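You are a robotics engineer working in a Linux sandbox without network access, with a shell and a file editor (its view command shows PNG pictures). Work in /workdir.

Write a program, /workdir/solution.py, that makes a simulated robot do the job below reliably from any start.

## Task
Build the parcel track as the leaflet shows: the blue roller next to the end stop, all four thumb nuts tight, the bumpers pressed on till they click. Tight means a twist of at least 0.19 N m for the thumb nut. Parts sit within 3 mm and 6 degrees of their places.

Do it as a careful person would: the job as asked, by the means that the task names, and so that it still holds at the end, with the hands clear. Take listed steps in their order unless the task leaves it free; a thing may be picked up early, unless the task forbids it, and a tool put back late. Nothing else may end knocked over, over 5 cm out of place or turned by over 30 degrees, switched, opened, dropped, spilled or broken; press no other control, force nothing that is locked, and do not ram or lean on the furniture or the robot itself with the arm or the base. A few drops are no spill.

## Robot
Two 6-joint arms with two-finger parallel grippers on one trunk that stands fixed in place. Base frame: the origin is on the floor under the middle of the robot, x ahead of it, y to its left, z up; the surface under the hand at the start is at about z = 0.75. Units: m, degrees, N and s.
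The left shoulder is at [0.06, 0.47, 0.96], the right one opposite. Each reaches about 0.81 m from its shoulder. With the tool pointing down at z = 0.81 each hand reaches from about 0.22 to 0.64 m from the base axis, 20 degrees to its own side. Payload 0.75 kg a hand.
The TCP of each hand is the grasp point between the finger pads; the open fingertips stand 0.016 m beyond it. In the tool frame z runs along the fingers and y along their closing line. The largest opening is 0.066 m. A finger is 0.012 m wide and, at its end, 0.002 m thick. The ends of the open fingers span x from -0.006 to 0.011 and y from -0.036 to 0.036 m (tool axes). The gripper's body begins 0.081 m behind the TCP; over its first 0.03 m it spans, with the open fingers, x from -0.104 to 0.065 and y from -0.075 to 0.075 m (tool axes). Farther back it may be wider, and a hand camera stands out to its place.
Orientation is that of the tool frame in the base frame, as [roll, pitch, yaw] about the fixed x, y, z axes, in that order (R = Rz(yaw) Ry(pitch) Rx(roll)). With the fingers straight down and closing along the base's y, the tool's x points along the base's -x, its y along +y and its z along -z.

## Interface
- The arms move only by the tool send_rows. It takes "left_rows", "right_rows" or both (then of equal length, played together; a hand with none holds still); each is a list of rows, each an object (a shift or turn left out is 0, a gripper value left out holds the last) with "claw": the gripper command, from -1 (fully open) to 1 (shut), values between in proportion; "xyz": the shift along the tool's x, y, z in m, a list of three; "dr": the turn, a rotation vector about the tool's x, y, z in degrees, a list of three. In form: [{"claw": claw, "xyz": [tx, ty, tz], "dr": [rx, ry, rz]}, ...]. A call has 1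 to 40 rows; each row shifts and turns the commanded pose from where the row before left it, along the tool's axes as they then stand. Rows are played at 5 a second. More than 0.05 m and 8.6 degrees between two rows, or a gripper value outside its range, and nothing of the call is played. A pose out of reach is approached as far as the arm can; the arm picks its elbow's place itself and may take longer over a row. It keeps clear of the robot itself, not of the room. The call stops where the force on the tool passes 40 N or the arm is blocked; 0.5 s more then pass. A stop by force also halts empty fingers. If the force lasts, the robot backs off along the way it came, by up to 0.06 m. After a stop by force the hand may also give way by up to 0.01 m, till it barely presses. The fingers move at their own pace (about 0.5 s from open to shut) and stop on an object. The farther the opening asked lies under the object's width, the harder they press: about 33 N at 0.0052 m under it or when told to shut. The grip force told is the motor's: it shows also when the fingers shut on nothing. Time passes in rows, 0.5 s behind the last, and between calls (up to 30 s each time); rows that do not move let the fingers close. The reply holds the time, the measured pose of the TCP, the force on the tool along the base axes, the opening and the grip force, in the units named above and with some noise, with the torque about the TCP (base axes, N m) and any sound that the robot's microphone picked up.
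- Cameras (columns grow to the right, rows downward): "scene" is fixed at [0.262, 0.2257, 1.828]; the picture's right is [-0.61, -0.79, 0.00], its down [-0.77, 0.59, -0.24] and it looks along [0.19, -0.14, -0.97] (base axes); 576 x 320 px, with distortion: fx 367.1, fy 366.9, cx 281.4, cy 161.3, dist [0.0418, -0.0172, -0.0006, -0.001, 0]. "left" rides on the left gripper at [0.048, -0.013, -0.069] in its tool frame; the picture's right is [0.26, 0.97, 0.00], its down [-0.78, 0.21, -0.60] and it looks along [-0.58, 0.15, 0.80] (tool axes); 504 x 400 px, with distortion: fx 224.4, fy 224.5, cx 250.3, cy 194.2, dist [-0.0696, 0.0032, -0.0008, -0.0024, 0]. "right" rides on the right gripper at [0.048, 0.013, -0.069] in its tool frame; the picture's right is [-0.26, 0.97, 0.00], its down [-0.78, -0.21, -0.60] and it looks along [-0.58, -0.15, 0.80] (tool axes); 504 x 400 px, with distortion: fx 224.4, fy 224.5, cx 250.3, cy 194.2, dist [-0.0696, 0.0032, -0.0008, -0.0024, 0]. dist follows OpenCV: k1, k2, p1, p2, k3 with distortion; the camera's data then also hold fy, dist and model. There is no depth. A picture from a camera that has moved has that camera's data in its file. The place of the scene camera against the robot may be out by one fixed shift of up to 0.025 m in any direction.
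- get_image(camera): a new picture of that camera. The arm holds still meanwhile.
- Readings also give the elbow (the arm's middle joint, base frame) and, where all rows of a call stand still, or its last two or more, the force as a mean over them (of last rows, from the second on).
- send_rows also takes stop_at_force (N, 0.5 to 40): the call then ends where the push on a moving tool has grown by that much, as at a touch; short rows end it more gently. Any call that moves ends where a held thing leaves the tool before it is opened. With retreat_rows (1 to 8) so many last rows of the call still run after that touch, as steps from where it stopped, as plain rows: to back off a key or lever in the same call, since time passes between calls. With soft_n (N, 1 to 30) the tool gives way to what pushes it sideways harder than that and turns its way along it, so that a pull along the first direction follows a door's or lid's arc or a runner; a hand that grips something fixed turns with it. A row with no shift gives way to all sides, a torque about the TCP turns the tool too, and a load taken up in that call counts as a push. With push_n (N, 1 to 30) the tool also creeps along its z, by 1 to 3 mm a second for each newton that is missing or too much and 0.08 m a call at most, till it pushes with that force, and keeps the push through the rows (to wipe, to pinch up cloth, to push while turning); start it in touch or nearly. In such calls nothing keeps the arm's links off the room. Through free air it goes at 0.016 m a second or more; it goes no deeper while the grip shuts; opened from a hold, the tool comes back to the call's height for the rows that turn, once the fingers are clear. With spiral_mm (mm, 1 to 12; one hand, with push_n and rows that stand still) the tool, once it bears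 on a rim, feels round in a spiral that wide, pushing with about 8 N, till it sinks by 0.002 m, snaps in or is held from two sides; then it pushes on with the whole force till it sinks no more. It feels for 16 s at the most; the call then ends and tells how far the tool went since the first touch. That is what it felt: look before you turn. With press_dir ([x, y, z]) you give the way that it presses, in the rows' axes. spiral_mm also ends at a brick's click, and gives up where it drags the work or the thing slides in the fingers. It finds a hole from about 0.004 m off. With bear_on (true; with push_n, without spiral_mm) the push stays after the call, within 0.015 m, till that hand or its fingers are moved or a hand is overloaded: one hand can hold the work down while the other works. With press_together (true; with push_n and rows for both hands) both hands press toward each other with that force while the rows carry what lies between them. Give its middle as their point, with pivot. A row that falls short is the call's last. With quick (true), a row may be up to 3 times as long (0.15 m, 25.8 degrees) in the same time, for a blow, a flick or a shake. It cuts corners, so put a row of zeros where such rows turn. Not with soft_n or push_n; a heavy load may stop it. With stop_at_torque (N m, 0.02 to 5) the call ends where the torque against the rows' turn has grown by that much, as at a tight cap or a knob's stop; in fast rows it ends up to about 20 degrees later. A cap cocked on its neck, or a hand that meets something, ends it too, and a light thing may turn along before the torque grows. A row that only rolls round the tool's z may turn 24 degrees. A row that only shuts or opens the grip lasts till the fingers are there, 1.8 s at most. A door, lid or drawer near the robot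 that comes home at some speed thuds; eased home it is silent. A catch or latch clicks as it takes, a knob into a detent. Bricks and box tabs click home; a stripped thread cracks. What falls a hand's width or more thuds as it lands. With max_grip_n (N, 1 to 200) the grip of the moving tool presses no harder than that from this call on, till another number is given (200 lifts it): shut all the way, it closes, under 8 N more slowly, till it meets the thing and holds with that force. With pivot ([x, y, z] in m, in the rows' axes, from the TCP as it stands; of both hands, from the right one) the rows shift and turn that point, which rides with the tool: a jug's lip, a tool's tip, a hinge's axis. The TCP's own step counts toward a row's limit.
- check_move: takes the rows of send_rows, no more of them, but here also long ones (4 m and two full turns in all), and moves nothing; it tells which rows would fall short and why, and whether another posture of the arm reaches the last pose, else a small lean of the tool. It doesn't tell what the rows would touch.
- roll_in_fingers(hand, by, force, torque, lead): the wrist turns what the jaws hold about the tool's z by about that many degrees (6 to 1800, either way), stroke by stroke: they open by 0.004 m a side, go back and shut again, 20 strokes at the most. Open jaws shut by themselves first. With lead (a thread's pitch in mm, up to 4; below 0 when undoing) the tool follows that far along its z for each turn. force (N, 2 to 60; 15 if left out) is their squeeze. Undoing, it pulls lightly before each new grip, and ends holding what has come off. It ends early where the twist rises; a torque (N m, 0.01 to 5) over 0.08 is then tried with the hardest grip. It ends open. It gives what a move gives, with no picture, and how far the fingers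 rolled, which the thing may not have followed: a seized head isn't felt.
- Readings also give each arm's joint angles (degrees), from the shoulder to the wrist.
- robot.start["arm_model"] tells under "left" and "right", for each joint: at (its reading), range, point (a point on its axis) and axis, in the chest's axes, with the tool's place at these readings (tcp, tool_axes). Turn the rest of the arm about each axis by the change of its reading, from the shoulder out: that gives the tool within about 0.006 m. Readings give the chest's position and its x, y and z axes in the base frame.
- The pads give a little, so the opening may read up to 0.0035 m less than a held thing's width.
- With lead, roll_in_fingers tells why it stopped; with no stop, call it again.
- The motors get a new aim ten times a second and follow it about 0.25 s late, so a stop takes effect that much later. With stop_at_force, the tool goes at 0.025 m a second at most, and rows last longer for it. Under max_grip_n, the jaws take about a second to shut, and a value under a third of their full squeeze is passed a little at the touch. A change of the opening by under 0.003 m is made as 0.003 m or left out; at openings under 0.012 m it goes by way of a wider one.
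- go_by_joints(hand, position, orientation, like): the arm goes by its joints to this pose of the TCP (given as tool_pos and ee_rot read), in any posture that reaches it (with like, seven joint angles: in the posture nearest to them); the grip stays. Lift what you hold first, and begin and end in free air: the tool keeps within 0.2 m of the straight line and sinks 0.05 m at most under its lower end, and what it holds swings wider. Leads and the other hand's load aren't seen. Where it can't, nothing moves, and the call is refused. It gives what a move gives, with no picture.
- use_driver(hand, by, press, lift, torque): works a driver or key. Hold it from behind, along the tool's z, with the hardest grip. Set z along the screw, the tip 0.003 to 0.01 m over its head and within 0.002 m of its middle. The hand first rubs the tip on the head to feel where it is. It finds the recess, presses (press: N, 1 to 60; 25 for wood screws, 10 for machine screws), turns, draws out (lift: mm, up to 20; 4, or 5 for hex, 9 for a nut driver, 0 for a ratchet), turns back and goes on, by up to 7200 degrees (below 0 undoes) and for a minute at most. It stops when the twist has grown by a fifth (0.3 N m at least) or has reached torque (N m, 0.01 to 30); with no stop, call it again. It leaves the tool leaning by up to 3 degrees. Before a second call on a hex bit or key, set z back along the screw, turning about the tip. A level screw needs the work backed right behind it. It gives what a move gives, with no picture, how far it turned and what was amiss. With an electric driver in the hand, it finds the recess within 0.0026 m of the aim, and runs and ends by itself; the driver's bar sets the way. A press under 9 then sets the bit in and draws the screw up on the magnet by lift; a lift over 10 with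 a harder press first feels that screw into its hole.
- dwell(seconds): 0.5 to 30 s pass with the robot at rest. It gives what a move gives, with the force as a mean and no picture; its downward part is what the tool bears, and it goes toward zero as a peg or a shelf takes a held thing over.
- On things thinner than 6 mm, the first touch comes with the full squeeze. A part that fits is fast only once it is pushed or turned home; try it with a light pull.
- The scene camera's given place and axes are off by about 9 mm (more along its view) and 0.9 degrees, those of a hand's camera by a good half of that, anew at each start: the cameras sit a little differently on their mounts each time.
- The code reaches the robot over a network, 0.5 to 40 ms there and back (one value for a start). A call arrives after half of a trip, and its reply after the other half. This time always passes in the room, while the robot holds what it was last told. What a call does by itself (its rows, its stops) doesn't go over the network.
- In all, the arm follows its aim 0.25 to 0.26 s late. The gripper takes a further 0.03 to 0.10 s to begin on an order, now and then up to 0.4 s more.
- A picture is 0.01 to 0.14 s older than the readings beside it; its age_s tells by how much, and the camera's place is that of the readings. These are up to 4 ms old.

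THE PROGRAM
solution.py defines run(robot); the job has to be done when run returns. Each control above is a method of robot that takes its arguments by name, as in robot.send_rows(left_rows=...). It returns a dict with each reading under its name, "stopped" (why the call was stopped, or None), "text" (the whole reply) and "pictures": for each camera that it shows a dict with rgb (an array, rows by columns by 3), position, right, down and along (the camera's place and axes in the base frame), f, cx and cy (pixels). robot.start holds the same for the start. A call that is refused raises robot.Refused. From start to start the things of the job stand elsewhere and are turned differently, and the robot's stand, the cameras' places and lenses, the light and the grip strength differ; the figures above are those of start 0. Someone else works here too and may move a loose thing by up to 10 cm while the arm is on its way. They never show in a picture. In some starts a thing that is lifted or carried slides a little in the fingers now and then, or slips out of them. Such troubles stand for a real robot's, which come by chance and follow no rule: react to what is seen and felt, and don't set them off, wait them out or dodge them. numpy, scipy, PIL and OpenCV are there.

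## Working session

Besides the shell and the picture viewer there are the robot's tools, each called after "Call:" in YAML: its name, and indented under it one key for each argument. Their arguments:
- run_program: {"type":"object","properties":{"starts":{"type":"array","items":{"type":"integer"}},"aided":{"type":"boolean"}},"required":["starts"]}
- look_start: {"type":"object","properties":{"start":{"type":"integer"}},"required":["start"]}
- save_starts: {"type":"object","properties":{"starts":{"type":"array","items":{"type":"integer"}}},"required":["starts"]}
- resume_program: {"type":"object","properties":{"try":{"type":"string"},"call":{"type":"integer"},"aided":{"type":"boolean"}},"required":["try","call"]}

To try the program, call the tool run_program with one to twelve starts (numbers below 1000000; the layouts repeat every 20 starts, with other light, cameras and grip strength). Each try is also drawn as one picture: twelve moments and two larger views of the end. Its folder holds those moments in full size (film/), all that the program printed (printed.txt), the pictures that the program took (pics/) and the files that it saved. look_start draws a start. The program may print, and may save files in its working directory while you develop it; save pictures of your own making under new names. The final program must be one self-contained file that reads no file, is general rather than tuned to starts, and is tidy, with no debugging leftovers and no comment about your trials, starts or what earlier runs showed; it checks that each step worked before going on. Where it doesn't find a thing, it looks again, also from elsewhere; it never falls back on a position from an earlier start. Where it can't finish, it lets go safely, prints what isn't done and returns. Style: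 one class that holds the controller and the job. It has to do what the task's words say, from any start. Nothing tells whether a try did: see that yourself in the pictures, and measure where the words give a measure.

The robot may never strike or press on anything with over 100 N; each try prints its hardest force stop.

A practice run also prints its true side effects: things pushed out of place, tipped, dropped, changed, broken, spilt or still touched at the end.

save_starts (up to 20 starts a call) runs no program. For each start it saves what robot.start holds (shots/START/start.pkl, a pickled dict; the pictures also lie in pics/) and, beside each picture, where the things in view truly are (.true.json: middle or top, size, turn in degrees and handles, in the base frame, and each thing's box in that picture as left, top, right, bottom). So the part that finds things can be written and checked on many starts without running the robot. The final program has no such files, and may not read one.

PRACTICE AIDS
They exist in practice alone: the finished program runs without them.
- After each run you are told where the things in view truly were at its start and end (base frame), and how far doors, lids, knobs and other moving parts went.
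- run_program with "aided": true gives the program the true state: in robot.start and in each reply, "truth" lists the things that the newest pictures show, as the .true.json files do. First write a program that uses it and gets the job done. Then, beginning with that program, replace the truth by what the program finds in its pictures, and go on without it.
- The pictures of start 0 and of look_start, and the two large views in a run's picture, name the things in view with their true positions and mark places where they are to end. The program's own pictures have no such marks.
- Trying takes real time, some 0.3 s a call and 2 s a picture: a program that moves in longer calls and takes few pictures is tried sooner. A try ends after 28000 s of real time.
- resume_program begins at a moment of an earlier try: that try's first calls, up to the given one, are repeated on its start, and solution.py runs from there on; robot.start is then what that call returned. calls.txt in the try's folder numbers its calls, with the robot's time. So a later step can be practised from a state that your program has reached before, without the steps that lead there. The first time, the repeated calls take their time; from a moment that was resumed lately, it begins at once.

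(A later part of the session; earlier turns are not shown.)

```bash
cd /workdir && ls && wc -l src/*.py && cat mk.sh && cat src/a_geom.py src/b_arm.py
```

```text
ba.py
crop.py
dev.py
dev2.py
e1.py
e2.py
e3.py
e4.py
fake.py
geo.py
lib0.py
mk.sh
mont.py
pics
runs
shots
solution.py
src
start0
t1.py
t10.py
t11.py
t12.py
t13.py
t14.py
t15.py
t16.py
t17.py
t2.py
t3.py
t4.py
t5.py
t6.py
t7.py
t8.py
t9.py
v
   71 src/a_geom.py
   89 src/b_arm.py
  338 src/c_vision.py
   98 src/d_parts.py
  383 src/e_core.py
  302 src/f_job.py
   63 src/x_dev.py
 1344 total
#!/bin/bash
cd /workdir; cat src/a_geom.py src/c_vision.py src/b_arm.py src/d_parts.py src/e_core.py src/f_job.py src/x_dev.py $1 > solution.py; python3 -c "import ast;ast.parse(open('solution.py').read())"
import itertools

import cv2
import numpy as np
from scipy.linalg import block_diag
from scipy.spatial import ConvexHull
from scipy.spatial.transform import Rotation

EX, EY, EZ = np.eye(3)


# ---------------------------------------------------------------- rigid motions

def unit(v):
    return np.asarray(v, float) / np.linalg.norm(v)


def turn(axis, degrees):
    return Rotation.from_rotvec(unit(axis) * np.radians(degrees)).as_matrix()


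def pose(position=(0, 0, 0), rotation=None):
    T = np.eye(4)
    T[:3, 3] = position
    if rotation is not None:
        T[:3, :3] = rotation
    return T


def inverse(T):
    return pose(-T[:3, :3].T @ T[:3, 3], T[:3, :3].T)


def carry(T, points):
    return np.asarray(points, float) @ T[:3, :3].T + T[:3, 3]


def rotvec(R):
    return Rotation.from_matrix(R).as_rotvec()


def motion(twist, centre=(0, 0, 0)):
    """The motion that turns by twist[3:] (rad) about centre and then shifts by twist[:3]."""
    R = Rotation.from_rotvec(twist[3:]).as_matrix()
    return pose(twist[:3] + np.asarray(centre) - R @ np.asarray(centre), R)


def difference(A, B):
    """The twist about B's origin that takes pose B to pose A."""
    return np.r_[A[:3, 3] - B[:3, 3], rotvec(A[:3, :3] @ B[:3, :3].T)]


def lever(arm):
    """Maps a twist about one point to the same twist about a point that lies arm away."""
    L = np.eye(6)
    L[:3, 3:] = np.cross(np.eye(3), arm).T
    return L


def raised(T, height):
    return pose((0, 0, height)) @ T


def spread(mm, degrees, axes=np.eye(3)):
    """Covariance of a twist from its standard deviations along and about the given axes."""
    C = np.zeros((6, 6))
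    C[:3, :3] = axes @ np.diag((np.ones(3) * mm / 1000) ** 2) @ axes.T
    C[3:, 3:] = axes @ np.diag(np.radians(np.ones(3) * degrees) ** 2) @ axes.T
    return C


# ---------------------------------------------------------------- arm

HANDS = ("left", "right")
SIDE = {"left": 1, "right": -1}
SENSE = {"left": np.array([-1, 1, 1, -1, 1, -1]), "right": np.ones(6)}
UPPER_ARM, FOREARM, WRIST = np.array([0.05955, 0, 0.3]), 0.3, 0.1998
REACH = 0.6015
DOWN = np.diag([-1.0, 1.0, -1.0])
JOINT_RANGE = np.radians([[-100, -60, 14, -150, 10, -168], [100, 68, 160, 150, 120, 168]])
STIFFNESS = np.array([100, 265, 227, 20, 40, 15.0])
DEAD_ZONE = np.radians([0.03, 0.03, 0.05, 0.1, 0.07, 0.15])


def other(hand):
    return HANDS[hand == HANDS[0]]


def shoulder(hand):
    return pose((0.06, 0.47 * SIDE[hand], 0.96))


def about_y(angle):
    c, s = np.cos(angle), np.sin(angle)
    return np.array([[c, 0, s], [0, 1, 0], [-s, 0, c]])


def about_z(angle):
    c, s = np.cos(angle), np.sin(angle)
    return np.array([[c, -s, 0], [s, c, 0], [0, 0, 1]])


def chain(q):
    """The tool's pose from the shoulder, and the twist that each joint gives it."""
    upper = about_z(q[0]) @ about_y(q[1])
    fore = upper @ about_y(q[2]) @ about_z(q[3])
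    tool = fore @ about_y(q[4]) @ about_z(q[5])
    elbow = upper @ UPPER_ARM
    wrist = elbow + FOREARM * fore[:, 2]
    tip = wrist + WRIST * tool[:, 2]
    axes = np.array([EZ, upper[:, 1], upper[:, 1], fore[:, 2], fore[:, 1], tool[:, 2]])
    levers = np.array([tip, tip, tip - elbow, tip - wrist, tip - wrist, tip - wrist])
    return pose(tip, tool), np.vstack([np.cross(axes, levers).T, axes.T])


def joints_for(T):
    """Joint angles for a tool pose given from the shoulder, elbow up; None where it is out of reach."""
    w = T[:3, 3] - WRIST * T[:3, 2]
    upper, crook = np.linalg.norm(UPPER_ARM), np.arctan2(UPPER_ARM[0], UPPER_ARM[2])
    cosine = (w @ w - upper ** 2 - FOREARM ** 2) / (2 * upper * FOREARM)
    if w @ w > REACH ** 2 or cosine < -1:
        return None
    bend = np.arccos(cosine)
    waist = np.arctan2(w[1], w[0])
    lift = np.arctan2(np.hypot(w[0], w[1]), w[2]) - np.arctan2(FOREARM * np.sin(bend), upper + FOREARM * cosine)
    M = (about_z(waist) @ about_y(lift + bend)).T @ T[:3, :3]
    return np.array([waist, lift - crook, bend + crook, np.arctan2(M[1, 2], M[0, 2]),
                     np.arccos(np.clip(M[2, 2], -1, 1)), np.arctan2(M[2, 1], -M[2, 0])])


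def friction_band(q):
    """How far each joint rests from its command after moving up (first row) and down (second row)."""
    radius = np.hypot(0.05955, 0.3) * np.sin(q[1] + 0.196) + FOREARM * np.sin(q[1] + q[2])
    return np.radians([[-0.2, 0.1, -0.25, -0.3, -0.45, -0.4], [0.2, 4.2 * radius, 1.15, 0.3, 0.5, 0.4]])


def finger(side, opening):
    """One finger in the tool's frame; only the sharp outline near its tip counts as edges."""
    def placed(mm):
        return np.array(mm, float) / 1000 * (1, side, 1) + (0, side * opening / 2, 0)

    heel, toe, back = (-2.2, 0, 16), (7.1, 0, 16), (7.1, 3.1, 16)
    wedge = polyhedron(placed([heel, toe, back, (-2.2, 2, 16), (-25.5, 6.35, -50), (-25.5, 18, -50),
                               (15.65, 20.3, -25), (15.65, 5, -25), (12, 7, -50), (12, 24, -50)]), "robot", edges=False)
    lines = [placed(line) for line in ((heel, (-16.2, 3.8, -23.6)), (heel, toe), (back, (13.9, 16.9, -16.8)))]
    wedge["points"] = np.vstack([np.linspace(a, b, n)[1:-1] for (a, b), n in zip(lines, (42, 14, 42))])
    wedge["tangents"] = np.vstack([[unit(b - a)] * n for (a, b), n in zip(lines, (40, 12, 40))])
    section = ((15.65, -25), (21.5, -42), (24, -50), (21, -58), (12, -85), (-24, -85), (-28, -58), (-25.5, -50))
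    root = polyhedron(placed([(x, y, z) for x, z in section for y in (2 - z / 11, 20.3 if z > -30 else 27)]),
                      "robot", edges=False)
    return [wedge, root]


def palm():
    """Finger rail, motor housing, hand camera and the block opposite it, in the tool's frame."""
    spans = [((-32, 28), (-75, 75), (-125, -81)), ((-36, 32), (-40, 40), (-200, -125)),
             ((30, 66), (-28, 28), (-105, -66)), ((-104, -36), (-27, 27), (-145, -81))]
    return [box(*(np.array(span) / 1000), "robot", edges=False) for span in spans]
```

```bash
cd /workdir && cat src/c_vision.py src/d_parts.py
```

```text
# ---------------------------------------------------------------- shapes

def polyhedron(corners, paint, edges=True, step=0.003):
    """A convex solid: its planes, and points with directions along its edges."""
    corners = np.asarray(corners, float)
    planes = np.unique(np.round(ConvexHull(corners).equations, 7) + 0.0, axis=0)
    on = np.abs(corners @ planes[:, :3].T + planes[:, 3]) < 1e-6
    points, tangents = [np.zeros((0, 3))], [np.zeros((0, 3))]
    for i, j in itertools.combinations(range(len(corners)), 2):
        if edges and (on[i] & on[j]).sum() >= 2:
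            span = corners[j] - corners[i]
            n = max(1, round(np.linalg.norm(span) / step))
            points.append(corners[i] + np.outer((np.arange(n) + 0.5) / n, span))
            tangents.append(np.tile(unit(span), (n, 1)))
    return dict(planes=planes, tube=None, paint=paint, points=np.vstack(points), tangents=np.vstack(tangents),
                hull=corners)


def box(xs, ys, zs, paint, **options):
    return polyhedron(list(itertools.product(xs, ys, zs)), paint, **options)


def cylinder(a, b, radius, paint, cap=None, rims=(0, 1), sides=True, step=0.003):
    """A round solid from a to b. Its side outline depends on the view and is made in outline()."""
    a, b = np.asarray(a, float), np.asarray(b, float)
    axis = unit(b - a)
    u = unit(np.cross(axis, EX if abs(axis[0]) < 0.9 else EY))
    angles = np.linspace(0, 2 * np.pi, max(14, round(2 * np.pi * radius / step)), endpoint=False)
    ring = np.outer(np.cos(angles), u) + np.outer(np.sin(angles), np.cross(axis, u))
    n = max(2, round(np.linalg.norm(b - a) / step)) if sides else 0
    return dict(planes=np.array([np.r_[-axis, axis @ a], np.r_[axis, -axis @ b]]), tube=(a, axis, radius),
                paint=paint, cap=cap or paint, spine=a + np.outer((np.arange(n) + 0.5) / max(n, 1), b - a),
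                points=np.vstack([np.zeros((0, 3))] + [(a, b)[k] + radius * ring for k in rims]),
                tangents=np.vstack([np.zeros((0, 3))] + [np.cross(axis, ring) for _ in rims]),
                hull=np.vstack([a + 1.03 * radius * ring, b + 1.03 * radius * ring]))


def skin(solids, step):
    """Points all over the surfaces of some solids."""
    points = []
    for s in solids:
        for a, b, c in s["hull"][ConvexHull(s["hull"]).simplices]:
            n = int(max(np.linalg.norm(b - a), np.linalg.norm(c - a)) / step) + 2
            u, v = (w.reshape(-1, 1) for w in np.meshgrid(*[np.linspace(0, 1, n)] * 2))
            points.append(a + u * (b - a + v * (c - b)))
    points = np.vstack(points)
    points = points[np.unique(np.round(points / step), axis=0, return_index=True)[1]]
    return np.vstack([points] + [s["hull"] for s in solids])


def gap(solids, points):
    """Roughly the least distance from any of the points to some flat-faced solids."""
    return min((points @ s["planes"][:, :3].T + s["planes"][:, 3]).max(1).min() for s in solids)


def outline(solids, eye):
    """Points and directions of all edges that may show from eye (in the solids' own frame)."""
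    points, tangents = [s["points"] for s in solids], [s["tangents"] for s in solids]
    for s in solids:
        if s["tube"] is not None and len(s["spine"]):
            a, axis, radius = s["tube"]
            out = eye - a - axis * ((eye - a) @ axis)
            cosine = min(1.0, radius / np.linalg.norm(out))
            for side in (-1, 1):
                offset = cosine * unit(out) + side * np.sqrt(1 - cosine ** 2) * np.cross(axis, unit(out))
                points.append(s["spine"] + radius * offset)
                tangents.append(np.tile(axis, (len(s["spine"]), 1)))
    return np.vstack(points), np.vstack(tangents)


def cast(things, eye, rays):
    """Distance and expected colour of what each ray meets first among things = [(solids, pose)]."""
    depth = np.full(len(rays), np.inf)
    colour = np.full((len(rays), 3), np.nan)
    for solids, T in things:
        o, v = carry(inverse(T), eye), rays @ T[:3, :3]
        for s in solids:
            slope, gap = v @ s["planes"][:, :3].T, s["planes"][:, :3] @ o + s["planes"][:, 3]
            t = -gap / np.where(np.abs(slope) < 1e-12, 1e-12, slope)
            entries = np.where(slope <= -1e-12, t, -np.inf)
            near, far = entries.max(1), np.where(slope > -1e-12, t, np.inf).min(1)
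            side = np.zeros(len(rays), bool)
            if s["tube"] is not None:
                a, axis, radius = s["tube"]
                w, f = o - a - axis * ((o - a) @ axis), v - np.outer(v @ axis, axis)
                A, B = (f * f).sum(1) + 1e-12, f @ w
                root = B * B - A * (w @ w - radius ** 2)
                first = (-B - np.sqrt(np.abs(root))) / A
                side = first > near
                near = np.maximum(near, first)
                far = np.where(root > 0, np.minimum(far, (-B + np.sqrt(np.abs(root))) / A), -np.inf)
            hit = np.flatnonzero((near < far) & (near > 0) & (near < depth))
            if not len(hit):
                continue
            normal = s["planes"][entries[hit].argmax(1), :3]
            top, flank = np.array(PAINT[s.get("cap", s["paint"])], float)[:, None]
            if s["tube"] is not None:
                normal = np.where(side[hit, None], (w + f[hit] * near[hit, None]) / radius, normal)
                top, flank = np.where(side[hit, None], np.array(PAINT[s["paint"]], float)[:, None], [top, flank])
            up = np.clip(normal @ T[2, :3], 0, 1)[:, None] ** 2
            depth[hit], colour[hit] = near[hit], flank + up * (top - flank)
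    return depth, colour


# ---------------------------------------------------------------- pictures

def make_view(picture):
    """A picture with its lens, its given pose and its brightness-normalised colour gradients."""
    u, _, v = np.linalg.svd(np.array([picture["right"], picture["down"], picture["along"]], float).T)
    rgb = np.asarray(picture["rgb"], np.float32)
    light = cv2.GaussianBlur(rgb.mean(2), (0, 0), 3.0)[..., None] + 0.12 * rgb.mean()
    fine, coarse = ([cv2.Sobel(cv2.GaussianBlur(rgb, (0, 0), blur), cv2.CV_32F, *d, ksize=3, scale=gain / 8) / light
                     for d in ((1, 0), (0, 1))] for blur, gain in ((0.8, 1), (3.0, 1.5)))
    return dict(rgb=rgb, fine=fine, coarse=coarse, given=pose(picture["position"], u @ v),
                focal=np.array([picture["f"], picture.get("fy", picture["f"])], float),
                centre=np.array([picture["cx"], picture["cy"]], float),
                dist=np.array(picture.get("dist", [0] * 5), float))


def project(view, Q):
    """Pixels of points given in the camera's frame; points far outside the view land far outside the picture."""
    k1, k2, p1, p2, k3 = view["dist"]
    z = np.maximum(Q[..., 2], 1e-4)
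    x, y = Q[..., 0] / z, Q[..., 1] / z
    r2 = np.minimum(x * x + y * y, 2.6)
    k = 1 + r2 * (k1 + r2 * (k2 + r2 * k3))
    bent = np.stack([x * k + 2 * p1 * x * y + p2 * (r2 + 2 * x * x),
                     y * k + p1 * (r2 + 2 * y * y) + 2 * p2 * x * y], -1)
    return bent * view["focal"] + view["centre"]


def sight(view, pixels):
    """Unit rays in the camera's frame through the given pixels."""
    pixels = np.asarray(pixels, float)
    Q = np.concatenate([(pixels - view["centre"]) / view["focal"], np.ones(pixels.shape[:-1] + (1,))], -1)
    for _ in range(12):
        Q[..., :2] += (pixels - project(view, Q)) / view["focal"]
    return Q / np.linalg.norm(Q, axis=-1, keepdims=True)


def sample(image, pixels):
    pixels = np.clip(pixels, -9, 2000).astype(np.float32)
    return cv2.remap(image, pixels[..., 0], pixels[..., 1], cv2.INTER_LINEAR)


def within(view, pixels, margin=3):
    size = np.array(view["rgb"].shape[1::-1])
    return ((pixels > margin) & (pixels < size - 1 - margin)).all(-1)


def expected_edges(view, camera, targets, others, limit=700):
    """Edge points of the targets that should show, with their normals in the picture and their colour steps."""
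    eye, to_camera = camera[:3, 3], inverse(camera)
    found = [(outline(solids, carry(inverse(T), eye)), T) for solids, T in targets]
    P = np.vstack([carry(T, o[0]) for o, T in found])
    along = np.vstack([o[1] @ T[:3, :3].T for o, T in found])
    uv = project(view, carry(to_camera, P))
    tangent = project(view, carry(to_camera, P + 1e-4 * along)) - uv
    length = np.linalg.norm(tangent, axis=1)
    distance = np.linalg.norm(P - eye, axis=1)
    keep = within(view, uv) & (length * distance > 0.2e-4 * view["focal"][0])
    if "blind" in view:
        keep &= sample(view["blind"], uv[None])[0] == 0 if len(uv) else keep
    P, uv, distance = P[keep], uv[keep], distance[keep]
    normal = tangent[keep] @ [[0, 1], [-1, 0]] / length[keep, None]
    keep = cast(targets + others, eye, (P - eye) / distance[:, None])[0] > distance - 0.0008
    P, uv, normal = P[keep], uv[keep], normal[keep]
    rays = sight(view, np.vstack([uv + 1.2 * normal, uv - 1.2 * normal])) @ camera[:3, :3].T
    ahead, behind = np.split(cast(targets + others, eye, rays)[1], 2)
    step = (ahead - behind) / (0.5 * (ahead + behind).mean(1, keepdims=True) + 12)
    size = np.nan_to_num(np.linalg.norm(step, axis=1))
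    keep = np.flatnonzero(size > 0.3)
    cells = np.c_[np.round(uv[keep] / 2.5), np.round(normal[keep] * 1.4)]
    keep = keep[np.sort(np.unique(cells, axis=0, return_index=True)[1])]
    keep = keep[np.linspace(0, len(keep) - 1, min(limit, len(keep))).astype(int)]
    return dict(P=P[keep], normal=normal[keep], step=step[keep] / size[keep, None], size=size[keep])


def response(view, edges, pixels, scale="fine"):
    """How strongly each edge's colour step shows at pixels (edges by candidates by 2)."""
    du, dv = (np.einsum("nkc,nc->nk", sample(g, pixels), edges["step"]) for g in view[scale])
    value = du * edges["normal"][:, :1] + dv * edges["normal"][:, 1:]
    skew = np.abs(dv * edges["normal"][:, :1] - du * edges["normal"][:, 1:])
    if "blind" in view:
        value = value * (sample(view["blind"], pixels) == 0)
    return value, skew


def pixel_jacobian(view, camera, P, centre):
    to_camera = inverse(camera)
    uv = project(view, carry(to_camera, P))
    moves = [np.tile(e, (len(P), 1)) for e in np.eye(3)] + [np.cross(e, P - centre) for e in np.eye(3)]
    return uv, np.stack([(project(view, carry(to_camera, P + 1e-5 * m)) - uv) / 1e-5 for m in moves], -1)


def align(view, camera, targets, others, centre, prior, tries=1500):
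    """Move the targets as one body about centre till their edges lie on those of the picture.

    Returns the twist, the information that the picture gives on it, the share of the expected edges
    that were found, and their number."""
    rng = np.random.default_rng(0)
    values, vectors = np.linalg.eigh(prior)
    root = vectors * np.sqrt(np.maximum(values, 0))
    nothing = dict(twist=np.zeros(6), information=np.zeros((6, 6)), share=0.0, count=0)

    def edges_at(z):
        M = motion(root @ z, centre)
        edges = expected_edges(view, camera, [(s, M @ T) for s, T in targets], others)
        edges["P"] = carry(inverse(M), edges["P"])
        return edges

    def linear(edges, z):
        twist = root @ z
        uv, J = pixel_jacobian(view, camera, carry(motion(twist, centre), edges["P"]), centre + twist[:3])
        return uv, J @ root

    def refine(edges, z, windows):
        for window in windows:
            uv, J = linear(edges, z)
            J = np.einsum("nd,ndk->nk", edges["normal"], J)
            offsets = np.arange(-window - 1, window + 1.01, 0.5)
            value, skew = response(view, edges, uv[:, None] + offsets[None, :, None] * edges["normal"][:, None])
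            before, middle, after = value[:, :-2], value[:, 1:-1], value[:, 2:]
            peak = (middle >= before) & (middle > after) & (middle > 0.025 + 1.2 * skew[:, 1:-1])
            merit = peak * np.sqrt(np.clip(middle, 0, 0.3)) * np.exp(-0.5 * (offsets[1:-1] / (0.7 * window)) ** 2)
            rows, k = np.arange(len(uv)), merit.argmax(1)
            a, b, c = before[rows, k], middle[rows, k], after[rows, k]
            miss = offsets[k + 1] + 0.25 * np.clip((a - c) / np.minimum(a - 2 * b + c, -1e-9), -1, 1)
            trust = (merit[rows, k] > 0) * np.clip(b / 0.1, 0, 1)
            dz = np.zeros(6)
            for _ in range(4):
                left = miss - J @ dz
                weight = trust / (1 + (left / (0.25 * window)) ** 2) ** 2
                H = (J.T * weight) @ J / (0.4 * window) ** 2
                dz = np.linalg.solve(H + np.eye(6), (J.T * weight) @ miss / (0.4 * window) ** 2 - z)
            z = z + dz
        return z, weight, (trust > 0) & (np.abs(miss - J @ dz) < 1.0)

    edges = edges_at(np.zeros(6))
    if len(edges["P"]) < 8:
        return nothing
    few = {k: v[::1 + len(v) // 260] for k, v in edges.items()}
    uv, J = linear(few, np.zeros(6))
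    wander = np.sqrt((J ** 2).sum((1, 2)).mean())
    guesses = [np.zeros(6)]
    if wander > 1.5:
        pool = np.vstack([np.zeros(6), 1.3 * rng.standard_normal((tries, 6))])
        for reach, narrowing in ((1, 0.35), (0.35, 0.18), (0.18, 0.08), (0.08, 0.04), (0, None)):
            if narrowing and reach * wander < 1:
                continue
            value, skew = response(view, few, uv[:, None] + np.einsum("ndk,hk->nhd", J, pool),
                                   "coarse" if reach * wander > 4 else "fine")
            score = np.clip(value - 0.7 * skew, -0.02, 0.1).sum(0) / 0.1 - 1.0 * (pool ** 2).sum(1)
            best = pool[np.argsort(-score)[:40]]
            if narrowing:
                pool = np.vstack([best, np.repeat(best, tries // 40, 0)
                                  + narrowing * rng.standard_normal((tries // 40 * 40, 6))])
        for z in best:
            if len(guesses) < 6 and all(np.sqrt(((J @ (z - g)) ** 2).sum(1).mean()) > 2 for g in guesses):
                guesses.append(z)
    fits = [refine(few, z, (5, 4, 3, 2.5, 2)) for z in guesses]
    z = max(fits, key=lambda f: f[1].sum() - 0.5 * f[0] @ f[0])[0]
    for windows in ((3, 2.5, 2), (2, 2, 2)):
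        edges = edges_at(z)
        if len(edges["P"]) < 8:
            return nothing
        z, weight, good = refine(edges, z, windows)
    twist = root @ z
    P = carry(motion(twist, centre), edges["P"])
    uv, J = pixel_jacobian(view, camera, P, centre + twist[:3])
    J = np.einsum("nd,ndk->nk", edges["normal"], J)
    information = (J.T * weight) @ J / (0.4 ** 2 * (1 + weight.sum() / 25))
    return dict(twist=twist, information=information, share=float(good.mean()), count=int(good.sum()),
                pixels=uv, good=good, weight=weight, far=float(np.linalg.norm(z)))


def tone(colours):
    """Colours as logarithmic brightness and two weightier hue differences."""
    r, g, b = np.moveaxis(np.log(np.asarray(colours, np.float32) + 8), -1, 0)
    return np.stack([(r + g + b) / 3, 1.6 * (r - g), 1.2 * (g - b)], -1).astype(np.float32)


def search(view, camera, solids, height, region, yaws, hidden=None, cell=0.002):
    """Look for a thing that lies on the mat, by comparing the picture's ground plan with rendered templates.

    region is ((x from, x to), (y from, y to)). Returns the grid's points with the best score and yaw at each."""
    radius = max(np.linalg.norm(s["hull"], axis=1).max() for s in solids) + 0.012
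    xs, ys = (np.arange(a - radius, b + radius, cell) for a, b in region)
    grid = np.stack(np.meshgrid(xs, ys, [height], indexing="ij"), -1)[:, :, 0]
    pixels = project(view, carry(inverse(camera), grid))
    seen = within(view, pixels)
    if hidden is not None:
        seen &= sample(hidden, pixels) == 0
    plan = (tone(sample(view["rgb"], pixels)) - view["ground"]) * seen[..., None]
    power = (plan ** 2).sum(-1)
    middle = np.r_[np.mean(region, axis=1), height]
    steps = np.arange(-round(radius / cell), round(radius / cell) + 1) * cell
    patch = np.stack(np.meshgrid(steps, steps, [0], indexing="ij"), -1)[:, :, 0]
    rays = (patch + middle - camera[:3, 3]).reshape(-1, 3)
    rays /= np.linalg.norm(rays, axis=1, keepdims=True)
    blur = max(0.6, 0.7 * np.linalg.norm(middle - camera[:3, 3]) / view["focal"][0] / cell)
    best, angle = np.zeros(seen.shape), np.zeros(seen.shape)

    def slide(image, kernel):
        return cv2.filter2D(image, -1, np.ascontiguousarray(kernel, np.float32), borderType=cv2.BORDER_CONSTANT)

    for yaw in yaws:
        colour = cast([(solids, pose(middle, turn(EZ, yaw)))], camera[:3, 3], rays)[1].reshape(patch.shape)
        body = ~np.isnan(colour[..., 0])
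        colour[~body] = PAINT["mat"][0]
        template = tone(cv2.GaussianBlur(colour, (0, 0), blur)) - tone(PAINT["mat"][0])
        window = cv2.dilate(body.astype(np.float32), disc(round(0.007 / cell)))
        match = sum(slide(np.ascontiguousarray(plan[..., c]), template[..., c] * window) for c in range(3))
        score = 2 * match / (slide(power, window) + ((template ** 2).sum(-1) * window).sum())
        angle[score > best] = yaw
        best = np.maximum(best, score)
    inside = np.all([(grid[..., k] >= a) & (grid[..., k] <= b) for k, (a, b) in enumerate(region)], axis=0)
    peaks = inside & (best > 0.25) & (best >= cv2.dilate(best, disc(3)))
    order = np.argsort(-best[peaks])[:60]
    return [(score, pose(point, turn(EZ, yaw)))
            for score, point, yaw in zip(best[peaks][order], grid[peaks][order], angle[peaks][order])]


def disc(radius):
    return cv2.getStructuringElement(cv2.MORPH_ELLIPSE, (2 * radius + 1, 2 * radius + 1))


def ground_tone(view, camera, region):
    """The colour of the mat, which is the greenest large patch in a region of the bench."""
    grid = np.stack(np.meshgrid(*(np.linspace(a, b, 70) for a, b in region), [MAT_TOP]), -1)[:, :, 0]
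    pixels = project(view, carry(inverse(camera), grid))
    tones = tone(sample(cv2.blur(view["rgb"], (5, 5)), pixels))[within(view, pixels)]
    if len(tones) < 20:
        return tone(PAINT["mat"][0])
    order = np.argsort(tones[:, 1])
    return np.median(tones[order[len(order) // 20:len(order) // 4]], axis=0)


# ---------------------------------------------------------------- the kit

# Colours of each material's top and flank in a picture whose mat is as bright as given here.
PAINT = dict(mat=((100, 114, 110), (73, 76, 73)), table=((150, 142, 105), (100, 95, 70)),
             wood=((140, 110, 70), (95, 75, 48)), robot=((35, 35, 35), (30, 30, 30)),
             rail=((145, 153, 156), (65, 72, 73)), floor=((69, 75, 78), (32, 37, 36)),
             steel=((185, 190, 190), (135, 140, 140)), peg=((130, 136, 134), (93, 97, 95)),
             black=((35, 38, 38), (35, 38, 38)), blue=((63, 107, 175), (38, 62, 100)),
             guide=((200, 170, 60), (125, 105, 35)), hole=((60, 50, 15), (60, 50, 15)),
             nut=((47, 49, 51), (25, 29, 28)), bore=((11, 12, 13), (11, 12, 13)),
             bumper=((204, 104, 47), (126, 64, 28)), stop=((170, 66, 57), (115, 42, 35)))

# The frame's origin is its middle at the height of the rails' tops; x runs across it and y along it.
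MAT_TOP, RAIL_TOP = 0.758, 0.804
RAIL_X, STUD_Y, PEG_Y, STOP_Y = 0.076, 0.115, 0.184, -0.182
SLOT_Y = 0.046 * np.arange(3, -4, -1)
STUD_TOP, PEG_TOP, FLOOR = 0.0235, 0.017, -0.0365


def frame_solids():
    bottom, groove = MAT_TOP - RAIL_TOP, -0.012
    solids = [box((-0.068, 0.068), (-0.2, 0.2), (bottom, FLOOR), "floor")]
    for x in (-RAIL_X, RAIL_X):
        xs = (x - 0.008, x + 0.008)
        solids.append(box(xs, (STOP_Y + 0.005, 0.2), (bottom, groove), "rail"))
        solids.append(box(xs, (-0.2, STOP_Y - 0.005), (bottom, 0), "rail"))
        sides = [[(0.2, groove), (0.2, 0)]]
        for y in SLOT_Y:
            sides += [[(y + s * 0.0047, groove), (y + s * 0.0047, -0.004), (y + s * 0.0063, 0)] for s in (1, -1)]
        sides.append([(STOP_Y + 0.005, groove), (STOP_Y + 0.005, 0)])
        solids += [polyhedron([(a, b, c) for a in xs for b, c in first + second], "rail")
                   for first, second in zip(sides[::2], sides[1::2])]
        solids += [cylinder((x, y, 0), (x, y, STUD_TOP), 0.0025, "steel", step=0.0015) for y in (-STUD_Y, STUD_Y)]
        solids.append(cylinder((x, PEG_Y, 0), (x, PEG_Y, PEG_TOP), 0.0037, "peg", rims=(0,), step=0.0015))
    return solids


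def bench_solids():
    """Mat, table and the ledge behind them, in the frame's axes."""
    top = MAT_TOP - RAIL_TOP
    return [box((-0.275, 0.115), (-0.44, 0.43), (top - 0.008, top), "mat", edges=False),
            box((-0.29, 0.6), (-0.8, 0.8), (top - 0.05, top - 0.008), "table", edges=False),
            box((0.115, 0.122), (-0.44, 0.43), (top, top + 0.027), "wood", edges=False)]


def roller_solids(paint):
    return [cylinder((-0.065, 0, 0), (0.065, 0, 0), 0.013, paint, cap="black", step=0.002),
            cylinder((-0.083, 0, 0), (0.083, 0, 0), 0.0028, "steel", step=0.002)]


def bore(x, top, radius, paint):
    return cylinder((x, 0, top - 0.002), (x, 0, top + 0.00005), radius, paint, rims=(1,), sides=False, step=0.001)


# Each part has its origin in its middle, its length along x and its width, between the fingers, along y.
KINDS = dict(
    steel=dict(solids=roller_solids("steel"), count=6, size=(0.166, 0.026, 0.026), spins=EX),
    blue=dict(solids=roller_solids("blue"), count=1, size=(0.166, 0.026, 0.026), spins=EX),
    stop=dict(solids=[box((-0.083, 0.083), (-0.003, 0.003), (-0.031, 0.031), "stop")],
              count=1, size=(0.166, 0.006, 0.062), spins=None),
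    guide=dict(solids=[box((-0.155, 0.155), (-0.0075, 0.0075), (-0.007, 0.007), "guide")]
               + [bore(x, 0.007, 0.0037, "hole") for x in (-STUD_Y, STUD_Y)],
               count=2, size=(0.31, 0.015, 0.014), spins=None),
    nut=dict(solids=[cylinder((0, 0, -0.0025), (0, 0, 0.009), 0.0126, "nut", step=0.0015),
                     cylinder((0, 0, -0.009), (0, 0, -0.0025), 0.008, "nut", rims=(), sides=False),
                     bore(0, 0.009, 0.0032, "bore")],
             count=4, size=(0.025, 0.025, 0.018), spins=EZ),
    bumper=dict(solids=[cylinder((0, 0, -0.011), (0, 0, 0.011), 0.0126, "bumper", step=0.0015)],
                count=2, size=(0.025, 0.025, 0.022), spins=EZ))


def variants(kind, step=1.0):
    """Turns that leave a part looking the same and that a grasp may make use of."""
    if kind in ("nut", "bumper"):
        return [pose(rotation=turn(EZ, a)) for a in np.arange(0, 360, 10 * step)]
    rolls = np.arange(-36, 37, 4 * step) if kind in ("steel", "blue") else [0]
    return [pose(rotation=turn(EZ, a) @ turn(EX, b)) for a in (0, 180) for b in rolls]


def grasp(kind, lean, offset=0.0, roll=0.0):
    """The tool's pose on a part: leaning along it, offset from its middle and rolled about its length."""
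    height, depth, lowest = dict(steel=(0, 0.007, -0.008), blue=(0, 0.007, -0.008), stop=(0.021, 0.008, 0.011),
                                 guide=(0, 0.005, -0.0045), nut=(0.003, 0.007, -0.005),
                                 bumper=(0.002, 0.008, -0.006))[kind]
    if roll:
        depth, lowest = 0.008, -1
    R = turn(EY, -lean) @ DOWN
    T = pose((offset, 0, height) - R @ (0.0025, 0, 0.016 - depth), R)
    T[2, 3] += max(0, lowest - carry(T, [(-0.0022, 0, 0.016), (0.0071, 0, 0.016)])[:, 2].min())
    return pose(rotation=turn(EX, roll)) @ T


def level(T, kind):
    """The pose of a part that lies flat, with the heading and place that T has."""
    heading = np.arctan2(T[1, 0], T[0, 0]) if kind not in ("nut", "bumper") else 0.0
    return pose(T[:3, 3], about_z(heading))
```

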